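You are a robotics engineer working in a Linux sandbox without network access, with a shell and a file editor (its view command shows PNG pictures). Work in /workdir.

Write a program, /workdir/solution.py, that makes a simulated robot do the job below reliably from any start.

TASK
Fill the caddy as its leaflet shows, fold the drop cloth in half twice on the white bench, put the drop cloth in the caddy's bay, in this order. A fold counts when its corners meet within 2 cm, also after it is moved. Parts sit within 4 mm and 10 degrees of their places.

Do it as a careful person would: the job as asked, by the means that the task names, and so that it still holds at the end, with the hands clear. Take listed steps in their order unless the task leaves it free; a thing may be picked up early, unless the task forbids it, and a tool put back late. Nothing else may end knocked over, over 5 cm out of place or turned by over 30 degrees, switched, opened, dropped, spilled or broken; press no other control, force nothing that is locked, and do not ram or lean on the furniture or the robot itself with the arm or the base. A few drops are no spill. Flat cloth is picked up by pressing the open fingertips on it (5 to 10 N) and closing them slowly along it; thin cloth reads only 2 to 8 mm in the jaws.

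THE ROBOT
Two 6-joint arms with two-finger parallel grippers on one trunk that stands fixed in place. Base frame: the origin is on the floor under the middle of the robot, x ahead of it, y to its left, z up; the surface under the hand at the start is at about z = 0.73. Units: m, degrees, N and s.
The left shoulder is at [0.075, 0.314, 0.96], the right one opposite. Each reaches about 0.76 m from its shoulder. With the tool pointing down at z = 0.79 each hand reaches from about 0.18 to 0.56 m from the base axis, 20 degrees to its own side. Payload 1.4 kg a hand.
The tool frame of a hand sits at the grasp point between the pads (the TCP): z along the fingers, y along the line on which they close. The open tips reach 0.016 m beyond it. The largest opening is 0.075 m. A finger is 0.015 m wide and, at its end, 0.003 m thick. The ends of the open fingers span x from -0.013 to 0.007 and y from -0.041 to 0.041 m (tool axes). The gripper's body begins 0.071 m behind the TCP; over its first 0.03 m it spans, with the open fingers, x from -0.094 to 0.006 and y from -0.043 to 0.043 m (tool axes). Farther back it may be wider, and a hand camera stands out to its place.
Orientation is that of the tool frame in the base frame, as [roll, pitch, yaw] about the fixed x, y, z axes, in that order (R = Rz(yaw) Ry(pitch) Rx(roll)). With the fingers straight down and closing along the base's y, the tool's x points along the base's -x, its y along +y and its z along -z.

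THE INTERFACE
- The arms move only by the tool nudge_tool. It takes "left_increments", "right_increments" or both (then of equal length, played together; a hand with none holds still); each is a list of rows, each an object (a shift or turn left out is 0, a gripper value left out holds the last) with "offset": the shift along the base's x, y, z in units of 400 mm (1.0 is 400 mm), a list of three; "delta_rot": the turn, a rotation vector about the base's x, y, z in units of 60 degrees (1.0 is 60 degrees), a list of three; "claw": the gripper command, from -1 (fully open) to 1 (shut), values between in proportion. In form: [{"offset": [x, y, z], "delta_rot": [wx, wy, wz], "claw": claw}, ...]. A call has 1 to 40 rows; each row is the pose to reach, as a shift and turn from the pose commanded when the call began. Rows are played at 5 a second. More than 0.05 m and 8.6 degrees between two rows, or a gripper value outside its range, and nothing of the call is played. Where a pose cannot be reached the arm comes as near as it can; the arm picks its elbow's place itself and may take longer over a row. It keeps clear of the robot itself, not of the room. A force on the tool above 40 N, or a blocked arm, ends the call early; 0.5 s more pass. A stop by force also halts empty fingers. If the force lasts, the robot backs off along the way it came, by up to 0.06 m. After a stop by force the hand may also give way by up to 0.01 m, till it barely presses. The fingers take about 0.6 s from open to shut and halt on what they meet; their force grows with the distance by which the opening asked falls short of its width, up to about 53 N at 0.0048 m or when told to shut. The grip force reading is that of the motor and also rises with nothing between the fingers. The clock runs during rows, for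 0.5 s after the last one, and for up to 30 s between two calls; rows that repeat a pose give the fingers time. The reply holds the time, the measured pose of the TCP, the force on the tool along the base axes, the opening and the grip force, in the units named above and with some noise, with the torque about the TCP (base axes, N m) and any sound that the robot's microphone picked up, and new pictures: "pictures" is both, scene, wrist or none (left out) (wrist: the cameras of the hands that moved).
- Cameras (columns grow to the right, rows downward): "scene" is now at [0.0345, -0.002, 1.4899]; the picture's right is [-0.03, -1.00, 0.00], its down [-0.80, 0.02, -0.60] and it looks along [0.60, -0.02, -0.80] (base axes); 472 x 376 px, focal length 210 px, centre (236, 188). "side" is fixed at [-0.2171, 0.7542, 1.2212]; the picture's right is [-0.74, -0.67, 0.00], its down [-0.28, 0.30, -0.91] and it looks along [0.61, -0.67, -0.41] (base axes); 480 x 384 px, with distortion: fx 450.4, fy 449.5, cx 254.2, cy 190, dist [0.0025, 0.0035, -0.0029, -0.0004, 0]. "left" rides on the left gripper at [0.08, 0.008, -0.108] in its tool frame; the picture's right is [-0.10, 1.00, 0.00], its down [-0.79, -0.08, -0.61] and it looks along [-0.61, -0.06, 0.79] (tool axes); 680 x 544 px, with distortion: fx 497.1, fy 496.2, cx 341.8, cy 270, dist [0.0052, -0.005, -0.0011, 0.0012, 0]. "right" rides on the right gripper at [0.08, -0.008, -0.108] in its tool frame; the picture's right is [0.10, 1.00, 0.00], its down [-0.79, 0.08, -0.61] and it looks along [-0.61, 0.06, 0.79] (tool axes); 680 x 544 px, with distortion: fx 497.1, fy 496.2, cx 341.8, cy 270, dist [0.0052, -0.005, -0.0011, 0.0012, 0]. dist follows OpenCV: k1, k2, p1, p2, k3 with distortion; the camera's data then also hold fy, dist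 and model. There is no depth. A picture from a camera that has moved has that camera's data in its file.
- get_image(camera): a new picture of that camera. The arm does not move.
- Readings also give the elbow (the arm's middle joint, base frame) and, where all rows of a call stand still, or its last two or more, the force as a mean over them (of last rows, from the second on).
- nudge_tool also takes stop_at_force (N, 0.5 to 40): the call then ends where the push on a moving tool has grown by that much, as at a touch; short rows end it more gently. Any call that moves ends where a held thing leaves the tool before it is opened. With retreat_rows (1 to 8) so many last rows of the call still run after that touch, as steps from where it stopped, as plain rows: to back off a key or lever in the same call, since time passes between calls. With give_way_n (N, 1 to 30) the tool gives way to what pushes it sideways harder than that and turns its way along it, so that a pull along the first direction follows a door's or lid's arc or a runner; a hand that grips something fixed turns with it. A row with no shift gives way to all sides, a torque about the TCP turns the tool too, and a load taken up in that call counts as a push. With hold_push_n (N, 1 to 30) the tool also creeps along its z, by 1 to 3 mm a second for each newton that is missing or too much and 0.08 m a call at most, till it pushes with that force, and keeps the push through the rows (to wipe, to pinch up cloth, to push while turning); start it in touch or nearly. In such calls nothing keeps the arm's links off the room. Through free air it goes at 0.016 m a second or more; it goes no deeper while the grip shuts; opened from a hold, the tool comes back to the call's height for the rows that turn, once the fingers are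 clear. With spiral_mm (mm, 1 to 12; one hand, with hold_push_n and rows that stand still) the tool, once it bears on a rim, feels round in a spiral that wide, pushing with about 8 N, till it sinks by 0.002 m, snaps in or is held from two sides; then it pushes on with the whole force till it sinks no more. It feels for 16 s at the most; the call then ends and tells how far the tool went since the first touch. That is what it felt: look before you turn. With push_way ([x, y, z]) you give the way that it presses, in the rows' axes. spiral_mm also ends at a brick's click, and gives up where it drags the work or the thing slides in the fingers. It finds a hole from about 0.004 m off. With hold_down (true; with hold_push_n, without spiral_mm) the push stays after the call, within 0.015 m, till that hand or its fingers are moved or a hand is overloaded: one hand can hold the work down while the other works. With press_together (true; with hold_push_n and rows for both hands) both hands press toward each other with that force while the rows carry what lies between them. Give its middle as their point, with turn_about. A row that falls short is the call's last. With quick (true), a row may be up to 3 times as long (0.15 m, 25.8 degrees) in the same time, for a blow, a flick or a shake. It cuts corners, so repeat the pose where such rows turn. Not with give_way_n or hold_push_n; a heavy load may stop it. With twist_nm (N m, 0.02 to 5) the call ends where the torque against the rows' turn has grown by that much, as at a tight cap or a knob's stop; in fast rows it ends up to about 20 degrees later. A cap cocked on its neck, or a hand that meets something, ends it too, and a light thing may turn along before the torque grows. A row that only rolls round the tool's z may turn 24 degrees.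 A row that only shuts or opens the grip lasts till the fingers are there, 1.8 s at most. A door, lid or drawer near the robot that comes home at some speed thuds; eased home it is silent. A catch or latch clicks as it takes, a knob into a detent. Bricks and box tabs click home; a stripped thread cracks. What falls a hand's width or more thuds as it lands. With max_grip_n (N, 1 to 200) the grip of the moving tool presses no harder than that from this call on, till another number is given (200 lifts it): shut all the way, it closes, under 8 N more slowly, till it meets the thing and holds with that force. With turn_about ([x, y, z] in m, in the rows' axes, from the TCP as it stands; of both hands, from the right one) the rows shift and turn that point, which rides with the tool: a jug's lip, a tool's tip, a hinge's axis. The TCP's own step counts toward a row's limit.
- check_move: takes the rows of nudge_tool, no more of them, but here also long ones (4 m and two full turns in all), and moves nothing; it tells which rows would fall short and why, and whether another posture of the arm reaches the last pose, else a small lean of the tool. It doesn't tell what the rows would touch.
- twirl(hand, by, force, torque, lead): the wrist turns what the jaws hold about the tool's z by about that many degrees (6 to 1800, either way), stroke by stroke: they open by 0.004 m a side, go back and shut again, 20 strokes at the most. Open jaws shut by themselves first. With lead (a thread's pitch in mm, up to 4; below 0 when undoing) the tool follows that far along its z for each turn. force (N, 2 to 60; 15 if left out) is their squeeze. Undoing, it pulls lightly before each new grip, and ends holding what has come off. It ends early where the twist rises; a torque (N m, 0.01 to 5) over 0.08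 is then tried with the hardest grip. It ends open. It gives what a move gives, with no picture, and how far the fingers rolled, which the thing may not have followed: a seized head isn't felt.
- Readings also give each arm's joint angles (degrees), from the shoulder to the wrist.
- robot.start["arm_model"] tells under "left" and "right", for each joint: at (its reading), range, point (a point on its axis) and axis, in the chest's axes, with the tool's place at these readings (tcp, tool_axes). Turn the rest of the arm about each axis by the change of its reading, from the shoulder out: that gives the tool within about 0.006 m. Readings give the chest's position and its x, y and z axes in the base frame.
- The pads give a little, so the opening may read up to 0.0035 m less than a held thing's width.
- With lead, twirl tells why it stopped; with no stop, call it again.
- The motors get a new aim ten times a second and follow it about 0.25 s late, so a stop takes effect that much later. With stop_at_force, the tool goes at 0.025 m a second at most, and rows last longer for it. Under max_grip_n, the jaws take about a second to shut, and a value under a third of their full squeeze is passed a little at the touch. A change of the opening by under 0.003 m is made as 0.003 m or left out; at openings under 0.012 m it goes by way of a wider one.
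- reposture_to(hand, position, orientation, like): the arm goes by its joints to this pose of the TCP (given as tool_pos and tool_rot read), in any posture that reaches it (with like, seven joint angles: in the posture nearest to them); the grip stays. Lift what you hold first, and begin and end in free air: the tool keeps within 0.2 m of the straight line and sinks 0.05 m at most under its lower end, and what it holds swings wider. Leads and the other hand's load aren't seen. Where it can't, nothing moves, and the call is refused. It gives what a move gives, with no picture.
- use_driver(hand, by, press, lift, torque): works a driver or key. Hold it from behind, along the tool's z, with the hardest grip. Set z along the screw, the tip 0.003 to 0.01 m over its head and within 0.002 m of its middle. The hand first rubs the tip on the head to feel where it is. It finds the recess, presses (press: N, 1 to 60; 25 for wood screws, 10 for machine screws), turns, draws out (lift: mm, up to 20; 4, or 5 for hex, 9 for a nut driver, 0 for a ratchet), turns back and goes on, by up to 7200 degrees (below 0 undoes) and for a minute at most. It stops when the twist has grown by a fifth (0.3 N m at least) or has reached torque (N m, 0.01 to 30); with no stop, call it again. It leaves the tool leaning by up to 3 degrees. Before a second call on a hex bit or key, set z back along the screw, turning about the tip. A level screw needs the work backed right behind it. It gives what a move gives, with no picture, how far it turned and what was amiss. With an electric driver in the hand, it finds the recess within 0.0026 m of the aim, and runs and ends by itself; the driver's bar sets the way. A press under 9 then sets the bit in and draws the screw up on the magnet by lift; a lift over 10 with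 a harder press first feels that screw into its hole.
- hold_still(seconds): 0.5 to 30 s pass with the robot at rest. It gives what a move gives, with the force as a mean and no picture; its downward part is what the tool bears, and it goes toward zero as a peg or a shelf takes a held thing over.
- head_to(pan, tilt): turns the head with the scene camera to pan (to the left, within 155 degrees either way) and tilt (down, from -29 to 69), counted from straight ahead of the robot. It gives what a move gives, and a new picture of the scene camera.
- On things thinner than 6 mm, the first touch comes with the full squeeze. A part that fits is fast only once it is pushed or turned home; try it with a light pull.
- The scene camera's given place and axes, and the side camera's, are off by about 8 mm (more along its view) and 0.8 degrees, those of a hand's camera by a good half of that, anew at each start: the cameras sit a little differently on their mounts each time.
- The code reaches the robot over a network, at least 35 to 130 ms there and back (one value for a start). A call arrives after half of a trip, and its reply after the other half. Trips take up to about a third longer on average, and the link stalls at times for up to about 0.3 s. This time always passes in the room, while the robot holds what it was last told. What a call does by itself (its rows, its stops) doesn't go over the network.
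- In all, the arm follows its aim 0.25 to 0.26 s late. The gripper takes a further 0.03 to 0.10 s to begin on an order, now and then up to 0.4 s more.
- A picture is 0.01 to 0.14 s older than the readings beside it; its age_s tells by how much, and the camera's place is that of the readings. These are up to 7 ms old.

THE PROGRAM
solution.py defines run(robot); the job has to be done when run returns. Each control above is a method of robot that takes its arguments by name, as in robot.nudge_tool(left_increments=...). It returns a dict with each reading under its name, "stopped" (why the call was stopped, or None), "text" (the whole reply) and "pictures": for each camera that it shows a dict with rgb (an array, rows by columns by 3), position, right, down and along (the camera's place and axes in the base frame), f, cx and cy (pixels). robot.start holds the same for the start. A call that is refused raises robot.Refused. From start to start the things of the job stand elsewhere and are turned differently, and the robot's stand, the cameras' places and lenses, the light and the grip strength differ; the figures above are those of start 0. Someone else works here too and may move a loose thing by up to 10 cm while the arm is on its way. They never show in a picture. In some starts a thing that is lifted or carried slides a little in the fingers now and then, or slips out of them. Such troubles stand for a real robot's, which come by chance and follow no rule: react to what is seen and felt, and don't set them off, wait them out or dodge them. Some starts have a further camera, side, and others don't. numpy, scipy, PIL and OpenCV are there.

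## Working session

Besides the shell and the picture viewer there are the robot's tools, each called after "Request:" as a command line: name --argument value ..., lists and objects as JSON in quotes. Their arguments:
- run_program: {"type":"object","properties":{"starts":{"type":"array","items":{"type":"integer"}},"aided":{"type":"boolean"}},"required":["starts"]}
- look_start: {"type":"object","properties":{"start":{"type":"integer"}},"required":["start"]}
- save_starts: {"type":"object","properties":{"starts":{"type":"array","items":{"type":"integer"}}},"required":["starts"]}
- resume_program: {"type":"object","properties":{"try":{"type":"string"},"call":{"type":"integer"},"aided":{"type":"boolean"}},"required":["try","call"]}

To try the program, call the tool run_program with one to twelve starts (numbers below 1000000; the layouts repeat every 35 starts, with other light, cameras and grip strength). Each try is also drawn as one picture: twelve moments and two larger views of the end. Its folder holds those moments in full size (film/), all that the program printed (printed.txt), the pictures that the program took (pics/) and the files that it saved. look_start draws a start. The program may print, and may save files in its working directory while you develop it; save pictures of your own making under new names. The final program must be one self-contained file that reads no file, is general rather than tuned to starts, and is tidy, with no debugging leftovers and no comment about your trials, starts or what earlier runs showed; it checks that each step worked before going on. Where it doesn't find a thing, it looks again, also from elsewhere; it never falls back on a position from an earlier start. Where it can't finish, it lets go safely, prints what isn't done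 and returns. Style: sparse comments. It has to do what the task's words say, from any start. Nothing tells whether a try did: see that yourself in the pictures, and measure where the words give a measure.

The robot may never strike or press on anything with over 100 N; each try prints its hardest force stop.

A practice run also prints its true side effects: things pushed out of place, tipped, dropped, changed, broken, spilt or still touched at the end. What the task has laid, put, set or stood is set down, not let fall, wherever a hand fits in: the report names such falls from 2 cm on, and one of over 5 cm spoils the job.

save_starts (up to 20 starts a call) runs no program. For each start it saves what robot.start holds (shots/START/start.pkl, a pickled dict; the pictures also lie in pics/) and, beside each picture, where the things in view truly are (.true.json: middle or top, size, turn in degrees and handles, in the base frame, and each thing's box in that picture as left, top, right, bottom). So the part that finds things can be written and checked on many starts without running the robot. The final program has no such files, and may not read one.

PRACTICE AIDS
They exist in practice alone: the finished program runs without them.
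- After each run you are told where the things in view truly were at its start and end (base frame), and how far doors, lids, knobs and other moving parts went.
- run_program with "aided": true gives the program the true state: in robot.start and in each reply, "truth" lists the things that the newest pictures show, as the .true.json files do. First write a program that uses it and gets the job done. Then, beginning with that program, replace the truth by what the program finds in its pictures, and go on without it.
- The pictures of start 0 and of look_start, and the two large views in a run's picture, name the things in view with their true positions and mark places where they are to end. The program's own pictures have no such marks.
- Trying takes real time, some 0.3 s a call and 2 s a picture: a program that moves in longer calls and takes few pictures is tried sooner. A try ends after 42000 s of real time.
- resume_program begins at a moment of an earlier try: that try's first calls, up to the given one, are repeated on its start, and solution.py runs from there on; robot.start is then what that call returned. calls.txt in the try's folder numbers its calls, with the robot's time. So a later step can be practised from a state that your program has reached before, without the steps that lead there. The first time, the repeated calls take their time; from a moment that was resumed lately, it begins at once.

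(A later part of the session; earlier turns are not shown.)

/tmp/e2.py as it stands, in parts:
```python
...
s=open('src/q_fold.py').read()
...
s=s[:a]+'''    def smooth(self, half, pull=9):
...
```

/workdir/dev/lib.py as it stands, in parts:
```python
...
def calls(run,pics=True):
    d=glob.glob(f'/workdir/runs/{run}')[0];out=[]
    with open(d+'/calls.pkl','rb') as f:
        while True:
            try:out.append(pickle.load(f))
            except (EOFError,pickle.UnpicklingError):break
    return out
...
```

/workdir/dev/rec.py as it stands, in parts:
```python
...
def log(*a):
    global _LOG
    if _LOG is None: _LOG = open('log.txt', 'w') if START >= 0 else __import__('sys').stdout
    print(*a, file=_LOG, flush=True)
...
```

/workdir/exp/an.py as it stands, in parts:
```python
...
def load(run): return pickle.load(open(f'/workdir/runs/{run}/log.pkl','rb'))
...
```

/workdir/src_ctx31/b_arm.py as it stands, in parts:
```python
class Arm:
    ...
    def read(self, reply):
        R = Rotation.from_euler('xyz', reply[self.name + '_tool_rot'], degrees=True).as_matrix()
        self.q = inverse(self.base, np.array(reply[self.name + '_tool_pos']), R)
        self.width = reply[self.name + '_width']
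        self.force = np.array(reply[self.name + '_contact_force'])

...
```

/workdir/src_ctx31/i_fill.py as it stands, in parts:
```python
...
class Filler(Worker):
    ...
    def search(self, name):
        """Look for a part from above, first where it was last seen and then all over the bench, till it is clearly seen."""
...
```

```bash
cd /workdir; cat > /tmp/a3.py <<'E'
import json,glob,sys,numpy as np
np.set_printoptions(precision=0,suppress=True,linewidth=170)
for f in sorted(glob.glob('runs/%s_start*/log.txt'%sys.argv[1])):
    for l in open(f):
        if 'SCAN' in l:
            d=json.loads(l.split('SCAN')[1]);h,m,c=(np.array(d[k]) for k in ('hang','mid','laid'))
            print(f[5:-8],d['tag'],d['k'],'clear',d['clear'],'hang',h[:,1],'z',h[:,2],'| mid',m[:,1],m[:,2],'| laid',c[:,1],c[:,0],d['spread'])
E
python /tmp/a3.py 045
python - <<'E'
import pickle
for n in (1,26):
    f=open(f'/workdir/runs/045_start{n}/calls.pkl','rb');L=[]
    while True:
        try:L.append(pickle.load(f))
        except EOFError:break
    print(L[-1][2]['text'][:300].replace('\n',' | '))
E
cat > /tmp/b5.py <<'E'
import re,glob,ast,numpy as np
rows=[]
for f in sorted(glob.glob('runs/04[1345]_start*/log.txt')):
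    L=open(f).read();m=re.search(r'located Half \[\s*(\S+)\s+(\S+)\s+(\S+?)\s*\] share (\S+) .* xo,e (\S+)',L);s=re.search(r'located Sheet \[\s*(\S+)\s+(\S+)\s+(\S+?)\s*\]',L)
    st=re.search(r'STATE 8 (\[.*?\])',L)
    if m and float(m.group(4))>.8: rows.append((np.degrees(float(m.group(3))),f[5:-8],float(m.group(1)),float(m.group(2)),float(s.group(1)),*ast.literal_eval(m.group(5)),st.group(1)))
for r in sorted(rows):print('%4.0f %-12s %.3f %.3f sheet %.3f xo %4.1f e %4.1f %s'%r)
E
python /tmp/b5.py
```

```text
045_start18 first 2 clear 5 hang [ 21. -24. -12.  15.] z [-9. 22. -5. -7.] | mid [-2.  7. -5. -1.] [-6. 18. -6. -6.] | laid [-3. 13. -8. -2.] [  8. -22.  -3.  18.] 43
045_start18 again 0 clear 1 hang [ 21. -20.  -4.   3.] z [-6. 20. -7. -7.] | mid [  8.   6. -12.  -2.] [-2.  2.  0. -2.] | laid [-0. 14. -8. -5.] [  3. -20.   3.  14.] 39
045_start18 again 6 clear 1 hang [ 19. -25.  -5.  12.] z [-8. 23. -7. -9.] | mid [-0. 13. -7. -6.] [-6. 18. -6. -6.] | laid [  0.  16. -10.  -6.] [  3. -21.   3.  15.] 43
045_start18 again 4 clear 1 hang [ 18. -21.  -1.   4.] z [-4. 21. -8. -8.] | mid [  8.  13. -12.  -9.] [-2.  4.  0. -2.] | laid [ -1.  20. -11.  -8.] [  5. -24.   4.  16.] 49
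045_start18 again 2 clear 1 hang [ 23.  -8. -10.  -5.] z [-6. 18. -6. -6.] | mid [-1. 15. -9. -4.] [-4. 14. -4. -4.] | laid [ -3.  20. -10.  -7.] [  5. -22.   6.  12.] 44
045_start22 first 5 clear 2 hang [ 20. -18. -18.  16.] z [ 25. -23. -24.  23.] | mid [ 58. -55. -54.  51.] [ 14. -12. -14.  13.] | laid [ 51. -51. -50.  50.] [-3. -1.  1.  3.] 102
045_start22 again 1 clear 2 hang [ 13. -13. -12.  13.] z [ 24. -23. -24.  22.] | mid [ 42. -40. -40.  37.] [ 18. -16. -18.  16.] | laid [ 56. -49. -50.  43.] [-3. -0.  2.  1.] 106
045_start22 again 4 clear 1 hang [ 2. -2. -2.  2.] z [ 24. -22. -24.  22.] | mid [ 46. -42. -42.  38.] [ 7. -5. -6.  5.] | laid [ 52. -48. -47.  43.] [-1. -1.  1.  1.] 100
045_start22 again 0 clear 2 hang [ 12. -12. -11.  11.] z [ 24. -22. -24.  20.] | mid [ 36. -29. -30.  23.] [ 8. -8. -9.  9.] | laid [ 53. -48. -47.  42.] [-2. -1.  1.  2.] 100
045_start22 again 6 clear 2 hang [ 14. -14. -13.  14.] z [ 26. -22. -24.  22.] | mid [ 48. -44. -44.  40.] [ 15. -13. -14.  11.] | laid [ 52. -47. -48.  42.] [-2. -1.  0.  3.] 100
045_start24 first 5 clear 1 hang [ 16.  -8. -15.   7.] z [ -6.  12. -12.   6.] | mid [  3.   9. -23.  10.] [-4.  5. -2.  0.] | laid [  4.   8. -23.  11.] [ -6. -13.  20.  -1.] 45
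045_start24 again 3 clear 1 hang [  8. -16.   5.   3.] z [ -4.  11. -13.   7.] | mid [  4.   8. -22.  10.] [-2.  4. -2.  2.] | laid [  2.  11. -24.  10.] [ -4. -15.  22.  -3.] 51
045_start24 again 1 clear 1 hang [ 11.  -9. -13.  10.] z [ -5.   9. -10.   5.] | mid [  6.   5. -20.   9.] [-4.  6. -4.  3.] | laid [  6.   6. -24.  12.] [ -3. -16.  24.  -4.] 50
045_start24 again 5 clear 1 hang [ 11. -14.   7.  -4.] z [-6. 10. -6.  3.] | mid [  5.   9. -23.   8.] [-2.  4. -2.  1.] | laid [  3.  10. -22.   9.] [ -4. -16.  25.  -5.] 52
045_start24 again 0 clear 1 hang [ 12.   1. -18.   6.] z [-5.  8. -8.  4.] | mid [  8.   7. -25.  10.] [-0. -0.  0.  0.] | laid [  4.  11. -24.   9.] [ -5. -15.  24.  -5.] 53
time: 154.3 | left_tool_pos: [0.4207, 0.0333, 0.8329] | left_tool_rot: [178.2, 14.7, 35.9] | left_contact_force: [-1.2, -0.8, -1.9] | left_wrist_torque: [-0.07, 0.0, 0.1] | left_width: 0.0317 | left_grip_force: 0.1 | left_joint angles: [36.3, 44.4, 0.0, 75.4, 63.0, 75.5, -107.9] | left_elbow: [0.2251, 0.1791, 1.149
time: 175.0 | left_tool_pos: [0.1503, 0.6091, 0.9842] | left_tool_rot: [-179.4, 5.9, -107.3] | left_contact_force: [0.7, -0.1, -2.7] | left_wrist_torque: [0.02, -0.07, -0.11] | left_width: 0.0323 | left_grip_force: 0.0 | left_joint angles: [-73.9, 15.2, 0.0, 85.6, 73.3, 89.3, -1.2] | left_elbow: [0.085, 0.3861, 1.2
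 -76 045_start3   0.395 0.069 sheet 0.490 xo  8.5 e  2.9 [265, 3, 26, 0, -4, 3, 12, 25]
 -75 041_start3   0.393 0.066 sheet 0.490 xo  4.6 e -0.2 [261, -1, 25, 3, -5, 0, 10, 24]
 -71 043_start23  0.370 0.135 sheet 0.455 xo  5.7 e  1.2 [264, 1, 24, -5, 11, 5, 15, 26]
 -70 045_start10  0.357 0.093 sheet 0.456 xo  4.2 e -1.5 [259, 2, 19, -20, 5, 1, 15, 25]
 -70 041_start10  0.354 0.092 sheet 0.456 xo  2.5 e -0.4 [262, 3, 19, -21, 6, 3, 16, 26]
 -69 044_start10  0.355 0.093 sheet 0.456 xo  3.8 e  2.8 [259, 3, 19, -20, 5, -1, 15, 24]
 -67 043_start24  0.406 -0.004 sheet 0.484 xo  4.3 e  2.5 [265, 6, 9, 3, -4, 2, 14, 26]
 -66 043_start27  0.369 0.054 sheet 0.455 xo  2.9 e  0.4 [265, 6, 12, 5, -1, 0, 10, 25]
 -65 043_start28  0.406 0.122 sheet 0.502 xo  2.7 e -0.1 [260, 2, 22, -3, 2, 1, 12, 25]
 -64 044_start24  0.394 0.004 sheet 0.484 xo  5.1 e  1.4 [265, 6, 10, 3, -6, 2, 14, 26]
 -63 045_start24  0.397 0.002 sheet 0.484 xo  6.1 e  3.1 [265, 7, 9, 3, -5, 1, 15, 26]
 -60 043_start25  0.427 0.050 sheet 0.517 xo  4.7 e  0.1 [260, 7, 9, 3, -6, 1, 24, 26]
 -59 043_start22  0.378 0.010 sheet 0.484 xo  5.7 e  1.9 [260, 8, 8, 2, -5, 0, 16, 26]
 -59 045_start22  0.378 0.009 sheet 0.484 xo  3.7 e  2.4 [261, 11, 8, 2, -5, 1, 16, 26]
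 -57 044_start22  0.377 0.010 sheet 0.484 xo  4.1 e  1.0 [262, 10, 8, 2, -5, 0, 16, 25]
 -57 041_start18  0.388 0.033 sheet 0.488 xo  8.2 e  0.7 [263, 9, 7, 5, -6, 4, 4, 26]
 -57 044_start18  0.385 0.034 sheet 0.488 xo  6.0 e -0.9 [264, 7, 6, 5, -5, 4, 5, 25]
 -57 044_start2   0.358 0.035 sheet 0.448 xo  2.6 e  1.3 [265, 8, 7, 9, -1, 2, 13, 27]
 -57 045_start2   0.355 0.035 sheet 0.448 xo  3.9 e  0.5 [267, 8, 7, 9, -2, 2, 13, 27]
 -56 041_start2   0.352 0.034 sheet 0.448 xo  3.7 e  1.1 [268, 9, 6, 8, -1, 1, 14, 26]
 -56 041_start15  0.362 0.051 sheet 0.451 xo  4.0 e  1.5 [265, 8, 3, 8, -2, 1, 15, 25]
 -55 041_start12  0.364 0.072 sheet 0.455 xo  5.0 e  0.2 [263, 4, 8, 7, -1, 2, 15, 26]
 -55 045_start18  0.375 0.034 sheet 0.488 xo  7.1 e  2.3 [260, 12, 6, 5, -6, 4, 6, 26]
 -54 045_start1   0.318 0.004 sheet 0.400 xo  3.2 e  0.2 [264, 7, 0, 12, -2, 1, 14, 26]
 -54 043_start26  0.316 0.088 sheet 0.418 xo  3.9 e  0.3 [262, 6, 8, 8, 0, 3, 14, 27]
 -54 044_start1   0.316 0.004 sheet 0.399 xo  2.8 e  0.5 [265, 11, 1, 12, -2, 2, 13, 26]
 -54 041_start1   0.316 0.001 sheet 0.400 xo  5.3 e -2.0 [265, 7, -1, 12, -1, 0, 14, 26]
 -54 043_start20  0.336 0.082 sheet 0.442 xo  7.8 e  0.5 [265, 7, 10, 11, -2, 5, -9, 25]
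 -54 045_start26  0.315 0.086 sheet 0.417 xo  3.2 e  0.1 [263, 7, 7, 8, 0, 2, 14, 26]
 -53 041_start16  0.344 0.023 sheet 0.459 xo  8.6 e -0.1 [263, 8, 10, 9, -3, 2, 14, 26]
 -52 044_start26  0.311 0.084 sheet 0.417 xo  4.6 e  0.2 [264, 7, 7, 8, 0, 1, 15, 26]
 -51 044_start30  0.336 0.149 sheet 0.447 xo  3.3 e -1.5 [259, 4, 12, 2, 3, 1, 10, 25]
 -51 041_start19  0.349 0.026 sheet 0.459 xo  4.4 e  1.6 [269, 8, 2, 14, -3, 2, 7, 26]
 -49 045_start29  0.360 0.074 sheet 0.452 xo  2.4 e  1.3 [264, 6, 2, -4, -1, 3, 10, 26]
 -49 041_start7   0.305 0.069 sheet 0.427 xo  2.4 e  0.5 [264, 3, 4, -1, -1, -1, 16, 24]
 -49 043_start29  0.360 0.075 sheet 0.451 xo  2.9 e -0.5 [264, 9, 7, 8, -1, 2, 11, 25]
 -49 044_start7   0.308 0.071 sheet 0.426 xo  2.5 e -0.9 [263, 5, 4, -1, 0, 0, 15, 25]
 -48 044_start29  0.357 0.074 sheet 0.451 xo  2.1 e  0.8 [263, 9, 2, -4, -2, 2, 11, 25]
 -48 041_start13  0.323 0.177 sheet 0.441 xo  4.6 e -0.1 [264, 5, 13, -5, 0, 1, 12, 26]
 -48 045_start13  0.324 0.176 sheet 0.441 xo  2.5 e  0.5 [259, 4, 12, -5, -1, 0, 14, 25]
 -48 045_start7   0.305 0.069 sheet 0.427 xo  3.6 e -1.2 [260, 8, 3, -2, 0, 0, 9, 24]
 -47 043_start30  0.323 0.152 sheet 0.448 xo  2.1 e  0.8 [263, 5, 10, 4, 2, 1, 13, 26]
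 -47 044_start13  0.321 0.174 sheet 0.441 xo  2.1 e -0.6 [264, 6, 12, -5, 0, 0, 13, 26]
```

```bash
cd /workdir && cp src_ctx31/q_fold.py src/ && cat src/q_fold.py && cat src/r_job.py && cat mk.sh
```

```text
# -------------------------------------------------------- folding the cloth

EMPTY, TWO_LAYERS, FOUR_LAYERS = 0.0008, 0.00305, 0.0038


class Folder(Filler):
    """Folds the cloth by lifting its middle and draping it, and carries it by its corners."""

    def plan(self, *wanted, **options):
        poses, lack = fit_attitudes(self.world, *wanted, **options)
        if lack > 0.016:
            raise Trouble('the hands have no room at the cloth')
        return poses

    def stance(self, wishes, firmness, width, pressing=False):
        """A pose for each hand's wish of fingertips and attitude."""
        tips = {arm: [tip + 0.03 * UP * pressing, tip] for arm, (tip, _) in wishes.items()}
        poses = self.plan(tips, {arm: [wish] * 2 for arm, (_, wish) in wishes.items()}, np.array(firmness), width, pressing)
        return {arm: (p[1], R[1]) for arm, (p, R) in poses.items()}

    def locate(self, guess, reach, spots, height):
        """The cloth near where it is expected. Each hand looks from over its spot along its heading, if need be from elsewhere."""
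        for higher, swing in ((0, 0), (0.05, 0.4), (0.05, -0.4)):
            wishes = {arm: (spot + (height + higher) * UP, attitude(heading + swing, 0)) for arm, (spot, heading) in spots.items()}
            with suppress(Trouble):
                goals = self.stance(wishes, 1, OPEN)
                self.travel(goals, openings=dict.fromkeys(goals, OPEN), rest=2, pictures='wrist')
                found, share = fit_landmark(guess, [self.picture(arm) for arm in goals], reach)
                report(self, 'located', found, share)  #D
                if share > 0.4:
                    return found
        raise Trouble('the cloth does not lie as it should')

    def bear_down(self, arms, force, **options):
        return self.send({arm: list(np.linspace(arm.aim, arm.pushing(-force * UP), 4)[1:]) for arm in arms}, max_grip_n=200, **options)

    def lift_fingers(self, poses):
        self.send({arm: list(np.linspace(arm.aim, arm.q + arm.lag[:, 0], 3)) for arm in poses})
        self.move({arm: arm.line([arm.raised(p, R, p[2] + 0.008)]) for arm, (p, R) in poses.items()}, 0.25, rest=1)

    def press_on(self, arm, pose, cloth, spot, force):
        """Press the open fingertips on the cloth, again and again till the picture shows them on the spot."""
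        p, R = pose
        for attempt in range(7):
            self.reach({arm: arm.raised(p, R, p[2] + 0.007)}, 0.001, speed=0.25)
            self.move({arm: arm.line([(p - 0.004 * UP, R)])}, 0.15, free=False)
            self.bear_down([arm], force, pictures='wrist')
            seen = fingertips_on(cloth, self.picture(arm), spot[2])
            report(self, 'set', arm, cloth, seen, spot)  #D
            error = at_height(cloth.world(seen) - cloth.world(spot), 0) if seen is not None else 0 * UP
            if attempt == 6 or abs(error @ R[:, 1]) < 0.001 + 0.0002 * attempt and norm(error) < 0.0028 + 0.0003 * attempt:
                return p, R
            self.lift_fingers({arm: (p, R)})
            p = p - (0.8 if attempt < 1 else 0.5) * error

    def set_fingers(self, cloth, pinches, force):
        """Each hand in turn comes to press where its pinch is to be."""
        poses = self.stance({arm: (cloth.world(spot), attitude(cloth.place[2] + heading, radians(lean)))
                             for arm, (spot, heading, lean, _) in pinches.items()}, [3, 1, 1], 0.04, pressing=True)
        for arm, (p, R) in poses.items():
            self.travel({arm: arm.raised(p, R, p[2] + 0.04)}, stay=True, openings={arm: pinches[arm][-1]})
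        self.reach({arm: arm.raised(p, R, p[2] + 0.016) for arm, (p, R) in poses.items()}, tries=1)
        return {arm: self.press_on(arm, pose, cloth, pinches[arm][0], force) for arm, pose in poses.items()}

    def slide_fingers(self, openings, force):
        """Bring the pressing fingertips slowly to these openings."""
        for _ in range(4):
            if self.grip(openings, max(2, round(max(abs(arm.width - width) for arm, width in openings.items()) / 0.004))):
                return
            if max(abs(arm.width - width) for arm, width in openings.items()) > 0.004:
                self.bear_down(openings, force, openings={arm: arm.width for arm in openings})

    def pinch(self, cloth, pinches, force, *turns):
        """Close the fingertips along the cloth. Each turn names hands and the least that they are to hold, or all let go again."""
        poses = self.set_fingers(cloth, pinches, force)
        for arms, least in turns:
            self.slide_fingers(dict.fromkeys(arms, 0), force)
            note(self, 'closed', *arms)  #D
            report(self, 'led')  #D
            if not (held := min(arm.width for arm in arms) > least):
                self.slide_fingers(dict.fromkeys(poses, 0.046), force)
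                break
        self.lift_fingers(poses)
        return held

    def carry(self, poses, stages):
        """Lead the hands through the poses, in stages that each end at a pose and have a speed."""
        first = 1
        for last, speed in stages:
            for _ in range(3):
                arrived = self.move({arm: arm.line(list(zip(p, R))[first:last + 1]) for arm, (p, R) in poses.items()}, speed, rest=2)
                if min(arm.width for arm in poses) < EMPTY:
                    raise Trouble('the cloth has slipped from the fingers')
                if arrived:
                    break
                first += min(last - first, 1 + sum(norm(p[first:last + 1] - arm.pose()[0], axis=1) for arm, (p, _) in poses.items()).argmin())
            report(self, 'carried', last, poses)  #D
            if max(norm(arm.pose()[0] - p[last]) for arm, (p, _) in poses.items()) > 0.03:
                raise Blocked('the hands were stopped with the cloth')
            first = last + 1

    def drape(self, hang, goal, way, spin, drag, twist=0.0):
        """Lift the cloth till it hangs, turn it, and lay it down along way so that the hands end at goal.

        Letting the right hand trail by twist as the cloth touches down shifts its layers sideways.
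        """
        starts = {arm: present(arm) for arm in self.arms}
        middle = np.mean([tip for tip, _ in starts.values()], 0)
        begin, top = goal - (hang + drag + 0.02) * way, BENCH + hang + 0.024
        bent, end = at_height(begin + 0.04 * way, top - 0.042), at_height(goal, BENCH + 0.009)
        centres = [at_height(middle, z) for z in (middle[2], BENCH + 0.25 * hang, BENCH + 0.65 * hang)]
        centres += [*np.linspace(at_height(middle, top), at_height(begin, top), 4), at_height(begin, top - 0.012), *np.linspace(bent, end, 5)]
        turns = spin * np.clip((np.arange(13) - 3) / 3, 0, 1)
        trailing, twists = np.interp(range(13), (8, 12), (0, radians(35))), np.interp(range(13), (2, 6, 8, 12), (0, twist, twist, 0))
        tips, wishes = {}, {}
        for arm, (tip, (heading, *lean)) in starts.items():
            tips[arm] = centres + about(UP, turns) @ at_height(tip - middle, 0) + np.outer(twists, 0.008 * arm.side * UP)
            leans = about(UP, turns) @ [*lean, 0] - np.outer(trailing + twists * (arm is self.right), way)
            wishes[arm] = np.c_[heading + turns, leans[:, :2]]
        weights = np.array([(10, 10, 10)] + [(0.8, 0.4, 0.4)] * 5 + [(1.2, 2.5, 0.6)] * 3 + [(0.8, 0.4, 0.4)] * 4)
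        self.carry(self.plan(tips, wishes, weights, 0, yaw=bearing(way)), ((3, 0.5), (6, 0.5), (8, 0.25), (12, 0.4)))

    def release(self, arms, aside, opening=0.024):
        """Open the fingers and draw them out of the cloth."""
        self.grip(dict.fromkeys(arms, opening), 2)
        paths = {}
        for arm in arms:
            p, R = arm.pose()
            out = p - 0.025 * R[:, 2] + 0.012 * aside
            paths[arm] = arm.line([arm.raised(out, R, out[2] + height) for height in (0.001, 0.05)])
        self.move(paths, 0.4)

    def find_sheet(self):
        self.park(*self.arms)
        sheet = follow_landmark(self.world.sheet, self.look_round(0, 56), radians(np.arange(-24, 25, 4)))
        spots = {arm: (sheet.world([0, 0.135 * arm.side, 0]), sheet.place[2] - arm.side * pi / 2) for arm in self.arms}
        return self.locate(sheet, 0.05, spots, 0.2)

    def find_half(self, guess):
        self.park(self.right)
        return self.locate(guess, 0.06, {self.left: (guess.world([-0.02, 0, 0]), guess.place[2])}, 0.17)

    def fold_once(self):
        """Gives the folded cloth as it lies."""
        pinches = {arm: ((0, (Sheet.HALF[1] - 0.018) * arm.side, 0.001), -arm.side * pi / 2, 15, 0.042) for arm in self.arms}
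        for force in (6, 9, 12):
            sheet = self.find_sheet()
            if self.pinch(sheet, pinches, force, (self.arms, EMPTY)):
                break
        else:
            raise Trouble('the fingers get no hold of the cloth')
        site = first_site(self.world, *self.arms)
        yaw, way = site.place[2], level(site.place[2])
        self.drape(0.1855, site.world([0.185, 0, 0]), way, yaw - sheet.place[2], 0.03, radians(26))
        self.release(self.arms, way)
        return self.find_half(site)

    def fold_again(self, half):
        """The left hand keeps hold of the new crease. Gives the folded cloth as it lies."""
        left, right = self.arms
        for aside in (0, 0, -0.0015, 0.0015, 0):
            pinches = {right: ((0.178, -0.0005, 0.003), pi, 26, 0.043), left: ((0.019, aside - 0.0003, 0.002), 0, 27, 0.042)}
            if self.pinch(half, pinches, 9, ([left], TWO_LAYERS), ([right], EMPTY)):
                break
            half = self.find_half(half)
        else:
            raise Trouble('the fingers get no hold of both layers of the cloth')
        report(self, 'pinched')  #D
        site = second_site(self.world, right)
        yaw, way = site.place[2], level(site.place[2] + pi / 2)
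        self.drape(0.128, site.world([0.0915, 0.135, 0]), way, yaw - half.place[2], 0.025)
        self.release([right], way)
        self.park(right)
        self.refind_caddy()
        self.rest_crease(way)
        return self.locate(site, 0.03, {right: (site.world([0.005, -0.005, 0]), yaw + 0.7)}, 0.09)

    def rest_crease(self, way):
        """Let the folded cloth lie by itself for a moment, and take the loop of its crease again."""
        left, (p, R) = self.left, self.left.pose()
        astride = p + 0.003 * way + (0.018 * abs(R[2, 1]) - 0.004) * UP, R
        self.grip({left: 0.014}, 2)
        self.move({left: left.line([astride])}, 0.15, {left: 0.036}, free=False)
        self.move({left: left.line([(astride[0] - 0.02 * R[:, 2], R)])}, 0.25, rest=6)
        report(self, 'bench')  #D
        self.reach({left: astride}, tries=1, speed=0.2, rest=1)
        self.grip({left: 0.018}, 3)
        self.reach({left: (p, R)}, tries=1, speed=0.15)
        self.grip({left: 0}, 4)
        report(self, 'again')  #D

    def take_corners(self, quarter):
        """The left hand raises the crease till the corners stand up as a flap, and the right takes them by their faces."""
        left, right = self.arms
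        corner, (crease, held) = quarter.world([0.005, 0.006, 0]), present(left)
        edge = unit(at_height(crease - 0.012 * level(quarter.place[2]) - corner, 0))
        slant = radians(50)
        heading = bearing(edge) - slant
        base = level(heading)
        length, inset = (crease - corner) @ edge + 0.003, (crease - corner) @ np.cross(edge, UP)
        top = corner + (length * cos(slant) + inset * sin(slant)) * base + (length * sin(slant) - inset * cos(slant) + 0.008) * UP
        approach = corner + np.outer((-0.022, -0.005, 0.026), base) + np.outer((0.077, 0.037, 0.017), UP)
        wishes = {right: [attitude(heading, radians(lean)) for lean in (31, 45, 45)], left: [attitude(heading - 0.3, radians(25), heading + pi)] * 3}
        poses = self.plan({right: approach, left: [top] * 3}, wishes, np.array([[[1], [1], [2]], [[0.2], [0.2], [0.6]]]), 0.07)
        over, behind, (p, R) = zip(*poses[right])
        self.travel({right: over})
        rising = [tip_pose(crease + t * (top - crease), held + t * wrap(attitude_of(poses[left][1][-1]) - held)) for t in (0.25, 0.5, 0.75, 1)]
        self.move({left: left.line(rising)}, 0.4)
        self.reach({left: rising[-1]}, tries=1)
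        self.reach({right: behind}, tries=1)
        for deeper in (0, 0.007, 0.014):
            self.reach({right: (p + deeper * base, R)}, tries=2, speed=0.3, openings={right: OPEN})
            self.grip({right: 0}, 6)
            self.send({right: [right.aim] * 2}, {right: 0})
            report(self, 'corners', deeper)  #D
            if right.width > FOUR_LAYERS - 0.03 * deeper:
                break
            self.grip({right: OPEN}, 4)
        else:
            raise Trouble('the fingers do not get all corners of the cloth')
        self.move({left: left.line(rising[-2::-1])}, 0.5)
        self.release([left], edge)
        self.park(left)

    def laying(self, goal):
        """The way on which the right hand hangs the cloth and lays it down at goal, and how awkward that is."""
        tip, (heading, *lean) = present(self.right)
        inward = level(goal.place[2] + radians(16))
        end = goal.world([0.02, 0.033, goal.floor + 0.011])
        begin, hanging = end + 0.182 * inward, BENCH + goal.floor + 0.207
        top = hanging + (0.09 if goal.floor else 0.035)
        over = at_height(tip + 0.07 * unit(np.r_[lean, 0]), top)
        tips = [*np.linspace(tip, over, 4), *np.linspace(over, at_height(begin, top), 4)[1:]]
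        tips += [at_height(begin + t * (end - begin), hanging + drop * (end[2] - hanging))
                 for t, drop in ((0, 0), (0.2, 0.15), (0.5, 0.45), (0.8, 0.78), (1, 1))]
        last = unwound(self.right, end, bearing(inward) + pi / 2)
        keys = [np.r_[heading, lean], np.r_[heading, np.multiply(lean, 0.3)], attitude(last, 0.4, bearing(inward)), attitude(last, 0.8, bearing(inward))]
        wishes = np.stack([np.interp(range(12), (0, 3, 6, 8, 11), np.repeat(column, (1, 1, 2, 1))) for column in np.transpose(keys)], 1)
        weights = np.array([(10, 10, 10)] + [(1, 0.4, 0.4)] * 10 + [(1.5, 1, 1)])
        poses, lack = fit_attitudes(self.world, {self.right: tips}, {self.right: wishes}, weights, 0.01)
        change = wrap(attitude_of(poses[self.right][1][-1]) - wishes[-1])
        return 100 * lack + abs(change[0]) + norm(change[1:]), poses, goal

    def lay(self, *goals):
        """Lay the cloth down at the handiest of the goals, and give that."""
        cost, poses, goal = min((self.laying(goal) for goal in goals), key=lambda option: option[0])
        log('   GAPS cost %.2f' % cost)  #D
        if cost > 3.5:
            raise Trouble('the hand has no room to lay the cloth down')
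        self.carry(poses, ((3, 0.5), (7, 0.5), (11, 0.35)))
        return goal

    def stow(self):
        caddy = self.world.caddy
        goal = self.lay(*(Quarter([*caddy.world([0.065 * side, 0.055 - 0.09 * side, 0])[:2], caddy.place[2] + side * pi / 2], Caddy.FLOOR)
                          for side in (1, -1)))
        self.release([self.right], 0 * UP, 0.016)
        report(self, 'bay')  #D
        middle = goal.world([0.09, 0.065, 0])
        heading = bearing(middle - self.right.base)
        return self.locate(goal, 0.04, {self.right: (middle - 0.08 * level(heading), heading)}, 0.2)


# ------------------------------------------------------------------ the job

class Helper(Folder):
    def get_bearings(self):
        for last in (False, False, True):
            try:
                self.world = self.overview()
                return self.find_pots(self.survey())
            except Trouble:
                if last:
                    raise

    def work(self, todo):
        """Do the job, striking each step off the list once it is seen to be done."""
        self.get_bearings()
        self.fill()
        todo.pop(0)
        half = self.fold_once()
        todo.pop(0)
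        quarter = self.fold_again(half)
        todo.pop(0)
        self.take_corners(quarter)
        self.stow()
        todo.pop(0)

    def retire(self):
        """Lower whatever the hands still hold till it rests, let go, and take the hands away."""
        sinking = holding = [arm for arm in self.arms if arm.opening == 0]
        while sinking := {arm: arm.pose() for arm in sinking if present(arm)[0][2] > BENCH + 0.025}:
            with suppress(Trouble):
                self.move({arm: arm.line([(p - 0.018 * UP, R)]) for arm, (p, R) in sinking.items()}, 0.25, free=False)
            sinking = [arm for arm, (p, _) in sinking.items() if p[2] - arm.pose()[0][2] > 0.005]
        for arm in holding:
            with suppress(Trouble):
                self.release([arm], 0 * UP, arm.width + 0.016)
        for arm in self.arms if self.world else ():
            with suppress(Trouble):
                self.park(arm)


def run(robot):
    helper = Helper(robot)
    todo = ['filling the caddy', 'the first fold', 'the second fold', "laying the cloth in the caddy's bay"]
    try:
        helper.work(todo)
    except (Trouble, robot.Refused) as trouble:
        print(f'Not done: {", ".join(todo)}; {trouble}.')
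    with suppress(robot.Refused):
        helper.retire()
#!/bin/bash
# mk.sh driver... : src + dev harness + experiment driver(s) -> solution.py ;  mk.sh final : the tidy program
cd /workdir
if [ "$1" = final ]; then cat src/*.py | grep -v '#D$' > solution.py
else cat src/*.py dev/rec.py $(for d in "$@"; do echo dev/$d.py; done) > solution.py; fi
python -m py_compile solution.py && python dev/names.py
```

```bash
cd /workdir && ls runs | tail -40 | tr '\n' ' '; echo; for r in runs/043_* runs/044_* runs/045_* runs/04[0-2]_*; do [ -f $r/log.txt ] || continue; echo "== $r $(grep -m1 SITE $r/log.txt | cut -c1-90)"; grep -m1 "located Half" $r/log.txt | cut -c1-220; done | head -120
```

```text
042_start10 042_start15 042_start19 042_start2 042_start5 043_start20 043_start21 043_start22 043_start23 043_start24 043_start25 043_start26 043_start27 043_start28 043_start29 043_start30 044_start1 044_start10 044_start13 044_start18 044_start2 044_start22 044_start23 044_start24 044_start26 044_start29 044_start30 044_start7 045_start1 045_start10 045_start13 045_start18 045_start2 045_start20 045_start22 045_start24 045_start26 045_start29 045_start3 045_start7 
== runs/043_start20    GAPS SITE 0.330 0.080 -50 cost 1.79
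   >> 320 t739 located Half [ 0.3357  0.0821 -0.9345] share 0.89 [[2.8,3.2],[5.3,-0.4],[11.7,-0.2],[12.0,3.9]] xo,e [7.8,0.5]
== runs/043_start21    GAPS SITE 0.330 0.110 -45 cost 1.09
   >> 211 t500 located Half [ 0.3156  0.1317 -0.7947] share 0.61 [[24.3,2.4],[25.6,-0.9],[28.5,-2.3],[27.8,3.1]] xo,e [3.2,-0.3]
== runs/043_start22    GAPS SITE 0.360 0.010 -55 cost 1.74
   >> 320 t762 located Half [ 0.3777  0.01   -1.0305] share 0.87 [[3.0,3.0],[4.6,0.2],[6.5,1.5],[12.5,5.6]] xo,e [5.7,1.9]
== runs/043_start23    GAPS SITE 0.345 0.140 -65 cost 5.89
   >> 312 t732 located Half [ 0.3699  0.1346 -1.2345] share 0.92 [[7.4,1.3],[5.8,-1.8],[8.4,-0.6],[16.3,2.5]] xo,e [5.7,1.2]
== runs/043_start24    GAPS SITE 0.375 0.000 -60 cost 2.09
   >> 311 t684 located Half [ 0.4062 -0.0039 -1.1675] share 0.90 [[3.2,2.5],[4.7,-0.9],[6.8,1.5],[9.8,5.2]] xo,e [4.3,2.5]
== runs/043_start25    GAPS SITE 0.390 0.050 -50 cost 1.89
   >> 300 t700 located Half [ 0.4266  0.0499 -1.0539] share 0.89 [[4.1,0.4],[6.1,-0.4],[10.6,-0.7],[9.1,0.9]] xo,e [4.7,0.1]
== runs/043_start26    GAPS SITE 0.300 0.080 -50 cost 0.72
   >> 324 t761 located Half [ 0.3158  0.088  -0.9474] share 0.89 [[4.6,2.0],[5.9,-2.0],[8.7,-1.6],[9.6,2.1]] xo,e [3.9,0.3]
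== runs/043_start27    GAPS SITE 0.345 0.050 -60 cost 1.64
   >> 331 t790 located Half [ 0.3686  0.0537 -1.1526] share 0.93 [[2.2,1.5],[5.7,-1.2],[6.6,-1.6],[7.1,2.6]] xo,e [2.9,0.4]
== runs/043_start28    GAPS SITE 0.390 0.120 -60 cost 4.09
   >> 338 t770 located Half [ 0.4058  0.122  -1.1367] share 0.88 [[3.8,1.2],[7.6,-2.2],[10.7,-2.6],[6.1,1.3]] xo,e [2.7,-0.1]
== runs/043_start29    GAPS SITE 0.345 0.070 -45 cost 2.11
   >> 329 t763 located Half [ 0.3602  0.0754 -0.8497] share 0.89 [[2.6,1.3],[5.2,-1.9],[8.1,-3.1],[5.4,1.5]] xo,e [2.9,-0.5]
== runs/043_start30    GAPS SITE 0.315 0.150 -45 cost 2.13
   >> 410 t877 located Half [ 0.323   0.1522 -0.8222] share 0.95 [[2.6,2.6],[4.2,-0.0],[5.6,0.0],[5.3,4.1]] xo,e [2.1,0.8]
== runs/044_start1    GAPS SITE 0.300 0.000 -50 cost 0.97
   >> 44 t84 located Half [ 0.3157  0.0037 -0.9465] share 0.90 [[3.3,0.6],[5.9,-2.8],[7.3,-2.6],[7.5,1.3]] xo,e [2.8,0.5]
== runs/044_start10    GAPS SITE 0.360 0.090 -70 cost 3.97
   >> 51 t99 located Half [ 0.355   0.0935 -1.2091] share 0.87 [[-0.4,1.1],[7.9,-2.1],[9.0,0.7],[6.1,3.9]] xo,e [3.8,2.8]
== runs/044_start13    GAPS SITE 0.315 0.170 -45 cost 3.34
   >> 38 t84 located Half [ 0.321   0.1737 -0.8182] share 0.93 [[2.3,1.6],[3.9,-1.1],[5.4,-2.4],[5.2,1.7]] xo,e [2.1,-0.6]
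== runs/044_start18    GAPS SITE 0.360 0.030 -50 cost 1.58
   >> 65 t108 located Half [ 0.3851  0.034  -0.9988] share 0.88 [[5.0,2.9],[6.9,-0.9],[13.6,-1.6],[10.3,1.8]] xo,e [6.0,-0.9]
== runs/044_start2    GAPS SITE 0.330 0.030 -50 cost 1.07
   >> 58 t96 located Half [ 0.358   0.0347 -0.9921] share 0.93 [[4.8,2.3],[7.6,-0.0],[8.2,0.8],[9.5,4.1]] xo,e [2.6,1.3]
== runs/044_start22    GAPS SITE 0.360 0.010 -55 cost 1.74
   >> 50 t95 located Half [ 0.3765  0.01   -1.0027] share 0.91 [[3.1,2.1],[5.1,-0.1],[6.5,0.3],[10.0,3.7]] xo,e [4.1,1.0]
== runs/044_start23    GAPS SITE 0.345 0.130 -60 cost 8.09
   >> 37 t87 located Half [ 0.2905  0.0961 -0.7879] share 0.26 [[-32.2,-149.9],[-14.1,6.1],[5.8,-6.5],[147.9,-125.0]] xo,e [100.0,6.2]
== runs/044_start24    GAPS SITE 0.375 0.000 -60 cost 2.09
   >> 58 t96 located Half [ 0.3935  0.0038 -1.1154] share 0.90 [[4.3,2.9],[5.9,-0.1],[8.6,0.9],[11.9,4.8]] xo,e [5.1,1.4]
== runs/044_start26    GAPS SITE 0.300 0.080 -50 cost 0.72
   >> 41 t83 located Half [ 0.3113  0.0837 -0.9136] share 0.90 [[3.4,2.2],[5.3,-2.5],[8.1,-2.1],[9.8,2.3]] xo,e [4.6,0.2]
== runs/044_start29    GAPS SITE 0.345 0.070 -45 cost 2.15
   >> 51 t92 located Half [ 0.3566  0.074  -0.8425] share 0.92 [[3.1,1.2],[5.6,-1.1],[7.0,-1.1],[5.9,2.8]] xo,e [2.1,0.8]
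== runs/044_start30    GAPS SITE 0.330 0.150 -50 cost 2.30
   >> 39 t85 located Half [ 0.3355  0.1489 -0.8918] share 0.85 [[4.3,3.3],[4.8,0.2],[8.5,-1.6],[7.3,2.2]] xo,e [3.3,-1.5]
== runs/044_start7    GAPS SITE 0.315 0.070 -50 cost 1.15
   >> 66 t108 located Half [ 0.3082  0.0706 -0.8496] share 0.96 [[-1.2,3.0],[0.9,0.4],[1.0,-1.0],[3.8,2.6]] xo,e [2.5,-0.9]
== runs/045_start1    GAPS SITE 0.300 0.000 -50 cost 0.97
   >> 45 t92 located Half [ 0.3179  0.0035 -0.9488] share 0.90 [[2.7,0.6],[6.0,-2.8],[7.4,-2.6],[7.7,0.7]] xo,e [3.2,0.2]
== runs/045_start10    GAPS SITE 0.360 0.090 -70 cost 3.97
   >> 51 t100 located Half [ 0.3572  0.0929 -1.2287] share 0.89 [[0.8,2.5],[6.0,-1.5],[7.9,-2.2],[7.4,0.1]] xo,e [4.2,-1.5]
== runs/045_start13    GAPS SITE 0.315 0.170 -45 cost 3.34
   >> 69 t115 located Half [ 0.3237  0.1762 -0.8301] share 0.97 [[1.8,2.3],[4.1,-0.5],[4.1,-0.5],[6.7,3.2]] xo,e [2.5,0.5]
== runs/045_start18    GAPS SITE 0.360 0.030 -50 cost 1.58
   >> 45 t83 located Half [ 0.3746  0.0342 -0.9562] share 0.87 [[3.4,1.5],[7.6,-1.7],[11.5,0.4],[13.7,4.0]] xo,e [7.1,2.3]
== runs/045_start2    GAPS SITE 0.330 0.030 -50 cost 1.07
   >> 58 t98 located Half [ 0.3551  0.0349 -0.9919] share 0.88 [[5.5,2.9],[7.8,-0.3],[10.6,0.3],[10.5,3.2]] xo,e [3.9,0.5]
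== runs/045_start20    GAPS SITE 0.300 0.050 -45 cost 3.19
   >> 39 t106 located Half [ 0.2612  0.0566 -1.0597] share 0.15 [[-51.0,-149.1],[111.3,38.0],[113.7,-11.3],[214.4,-138.6]] xo,e [133.9,-19.4]
== runs/045_start22    GAPS SITE 0.360 0.010 -55 cost 1.74
   >> 43 t87 located Half [ 0.3782  0.0093 -1.0275] share 0.88 [[3.4,2.5],[5.1,-0.8],[7.4,1.3],[8.5,5.3]] xo,e [3.7,2.4]
== runs/045_start24    GAPS SITE 0.375 0.000 -60 cost 2.09
   >> 55 t100 located Half [ 0.3974  0.0016 -1.1039] share 0.93 [[2.8,1.3],[5.0,-0.4],[7.3,1.8],[12.6,5.2]] xo,e [6.1,3.1]
== runs/045_start26    GAPS SITE 0.300 0.080 -50 cost 0.72
   >> 58 t100 located Half [ 0.3149  0.0864 -0.9344] share 0.88 [[4.1,1.2],[5.6,-2.2],[8.4,-1.8],[7.7,1.0]] xo,e [3.2,0.1]
== runs/045_start29    GAPS SITE 0.345 0.070 -45 cost 2.15
   >> 52 t90 located Half [ 0.3599  0.0745 -0.8574] share 0.92 [[2.5,0.8],[5.2,-1.8],[6.6,-1.6],[5.9,3.2]] xo,e [2.4,1.3]
== runs/045_start3    GAPS SITE 0.375 0.070 -70 cost 4.56
   >> 66 t120 located Half [ 0.395   0.0685 -1.3186] share 0.91 [[2.1,1.7],[4.4,0.6],[11.0,2.0],[12.6,6.1]] xo,e [8.5,2.9]
== runs/045_start7    GAPS SITE 0.315 0.070 -50 cost 1.15
   >> 38 t83 located Half [ 0.305   0.0685 -0.8299] share 0.94 [[0.5,3.1],[1.8,0.1],[5.4,-1.8],[4.1,2.6]] xo,e [3.6,-1.2]
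== runs/040_start1    GAPS SITE 0.300 0.000 -50 cost 0.97
   >> 39 t76 located Half [ 0.3204 -0.0001 -0.9588] share 0.83 [[2.4,1.6],[5.1,-1.7],[12.0,-4.0],[10.7,-0.5]] xo,e [7.6,-2.2]
== runs/040_start10    GAPS SITE 0.360 0.090 -70 cost 3.97
   >> 61 t115 located Half [ 0.3661  0.0885 -1.2639] share 0.91 [[-0.3,3.3],[5.0,-0.2],[11.7,-5.5],[1.0,-2.4]] xo,e [4.0,-5.5]
== runs/040_start12    GAPS SITE 0.345 0.070 -50 cost 1.00
   >> 44 t79 located Half [ 0.3629  0.0699 -0.9377] share 0.87 [[1.9,2.2],[3.3,-1.0],[7.7,-1.7],[15.5,2.2]] xo,e [9.0,-0.4]
== runs/040_start13    GAPS SITE 0.315 0.170 -45 cost 3.34
   >> 43 t90 located Half [ 0.3242  0.1784 -0.8507] share 0.99 [[2.0,2.7],[4.1,-1.1],[6.3,-1.7],[5.0,1.4]] xo,e [2.5,-0.9]
== runs/040_start14    GAPS SITE 0.375 0.050 -50 cost 1.66
   >> 51 t89 located Half [ 0.3847  0.0532 -0.9234] share 0.88 [[3.8,2.4],[5.9,-1.4],[9.3,-0.1],[11.6,2.9]] xo,e [5.6,0.9]
== runs/040_start16    GAPS SITE 0.330 0.020 -50 cost 0.95
   >> 43 t82 located Half [ 0.3402  0.0223 -0.9113] share 0.90 [[1.0,3.3],[1.7,0.1],[9.0,-6.7],[6.2,-3.1]] xo,e [6.3,-6.6]
== runs/040_start18    GAPS SITE 0.360 0.030 -50 cost 1.58
   >> 38 t78 located Half [ 0.3826  0.0294 -0.9729] share 0.85 [[3.1,2.4],[7.3,-0.8],[15.8,-4.3],[8.0,-1.0]] xo,e [6.7,-3.4]
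== runs/040_start2    GAPS SITE 0.330 0.030 -50 cost 1.07
   >> 46 t88 located Half [ 0.3526  0.0357 -0.9779] share 0.87 [[5.0,2.7],[7.5,-1.0],[15.3,-3.8],[11.4,-0.3]] xo,e [7.1,-2.9]
== runs/040_start6    GAPS SITE 0.375 0.020 -55 cost 1.74
   >> 57 t104 located Half [ 0.3949  0.0211 -1.0523] share 0.88 [[3.0,4.3],[5.4,0.3],[11.2,0.4],[8.9,4.5]] xo,e [5.8,0.1]
== runs/040_start7    GAPS SITE 0.315 0.070 -50 cost 1.15
   >> 44 t92 located Half [ 0.3024  0.0722 -0.8247] share 0.94 [[0.1,2.2],[1.9,0.0],[4.8,0.2],[6.4,3.2]] xo,e [4.6,0.6]
== runs/040_start8    GAPS SITE 0.360 0.090 -65 cost 2.86
   >> 43 t82 located Half [ 0.3813  0.0922 -1.2334] share 0.87 [[3.1,1.7],[5.0,-2.2],[10.0,-2.9],[9.1,0.6]] xo,e [5.5,-0.9]
== runs/040_start9    GAPS SITE 0.330 0.060 -50 cost 2.69
   >> 48 t92 located Half [ 0.3656  0.0621 -1.0226] share 0.90 [[3.2,2.2],[6.0,-1.3],[6.5,-0.5],[7.4,3.2]] xo,e [2.3,0.9]
== runs/041_start1    GAPS SITE 0.300 0.000 -50 cost 0.97
   >> 46 t89 located Half [ 0.3164  0.0006 -0.9392] share 0.88 [[2.8,2.0],[3.3,-1.4],[6.5,-3.8],[10.2,0.4]] xo,e [5.3,-2.0]
== runs/041_start10    GAPS SITE 0.360 0.090 -70 cost 3.97
   >> 44 t102 located Half [ 0.3544  0.0923 -1.2214] share 0.92 [[-0.0,1.9],[5.6,-1.0],[7.4,-1.7],[3.1,1.8]] xo,e [2.5,-0.4]
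== runs/041_start12    GAPS SITE 0.345 0.070 -50 cost 1.00
   >> 70 t111 located Half [ 0.3637  0.0723 -0.96  ] share 0.87 [[1.5,0.5],[6.2,-4.0],[9.5,-2.6],[8.1,-0.5]] xo,e [5.0,0.2]
== runs/041_start13    GAPS SITE 0.315 0.170 -45 cost 3.34
   >> 44 t90 located Half [ 0.3233  0.1766 -0.833 ] share 0.91 [[2.0,2.3],[3.7,-0.6],[7.3,-1.1],[7.6,2.6]] xo,e [4.6,-0.1]
== runs/041_start15    GAPS SITE 0.345 0.050 -50 cost 1.00
   >> 44 t87 located Half [ 0.3622  0.0511 -0.969 ] share 0.87 [[1.8,1.4],[4.6,-2.7],[7.1,-0.7],[7.4,2.4]] xo,e [4.0,1.5]
== runs/041_start16    GAPS SITE 0.330 0.020 -50 cost 0.95
   >> 50 t95 located Half [ 0.344   0.0233 -0.9305] share 0.90 [[1.0,3.9],[1.8,-0.1],[6.8,-0.0],[13.2,3.7]] xo,e [8.6,-0.1]
== runs/041_start18    GAPS SITE 0.360 0.030 -50 cost 1.58
   >> 35 t83 located Half [ 0.3882  0.0334 -0.9989] share 0.87 [[5.2,2.6],[7.2,-1.2],[14.9,-0.2],[13.8,3.0]] xo,e [8.2,0.7]
== runs/041_start19    GAPS SITE 0.330 0.020 -45 cost 0.99
   >> 67 t109 located Half [ 0.3489  0.026  -0.889 ] share 0.90 [[3.1,0.4],[6.9,-3.0],[8.9,-2.1],[9.9,2.6]] xo,e [4.4,1.6]
== runs/041_start2    GAPS SITE 0.330 0.030 -50 cost 1.07
   >> 71 t111 located Half [ 0.3521  0.0336 -0.9754] share 0.92 [[5.0,2.3],[6.5,-0.0],[9.2,0.5],[9.7,4.0]] xo,e [3.7,1.1]
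== runs/041_start3    GAPS SITE 0.375 0.070 -70 cost 4.56
   >> 84 t144 located Half [ 0.393   0.0658 -1.3057] share 0.98 [[2.2,1.1],[4.7,-0.1],[10.5,-1.7],[5.6,2.2]] xo,e [4.6,-0.2]
== runs/041_start7    GAPS SITE 0.315 0.070 -50 cost 1.15
   >> 58 t98 located Half [ 0.3052  0.0693 -0.8504] share 0.92 [[0.0,3.2],[1.0,0.5],[1.0,0.5],[4.9,4.3]] xo,e [2.4,0.5]
== runs/041_start9    GAPS SITE 0.330 0.060 -50 cost 2.69
   >> 45 t84 located Half [ 0.387   0.0149 -0.9793] share 0.52 [[-54.0,1.0],[-49.1,-1.7],[-47.7,-1.5],[-49.8,1.8]] xo,e [2.8,0.5]
== runs/042_start10 
== runs/042_start15 
```

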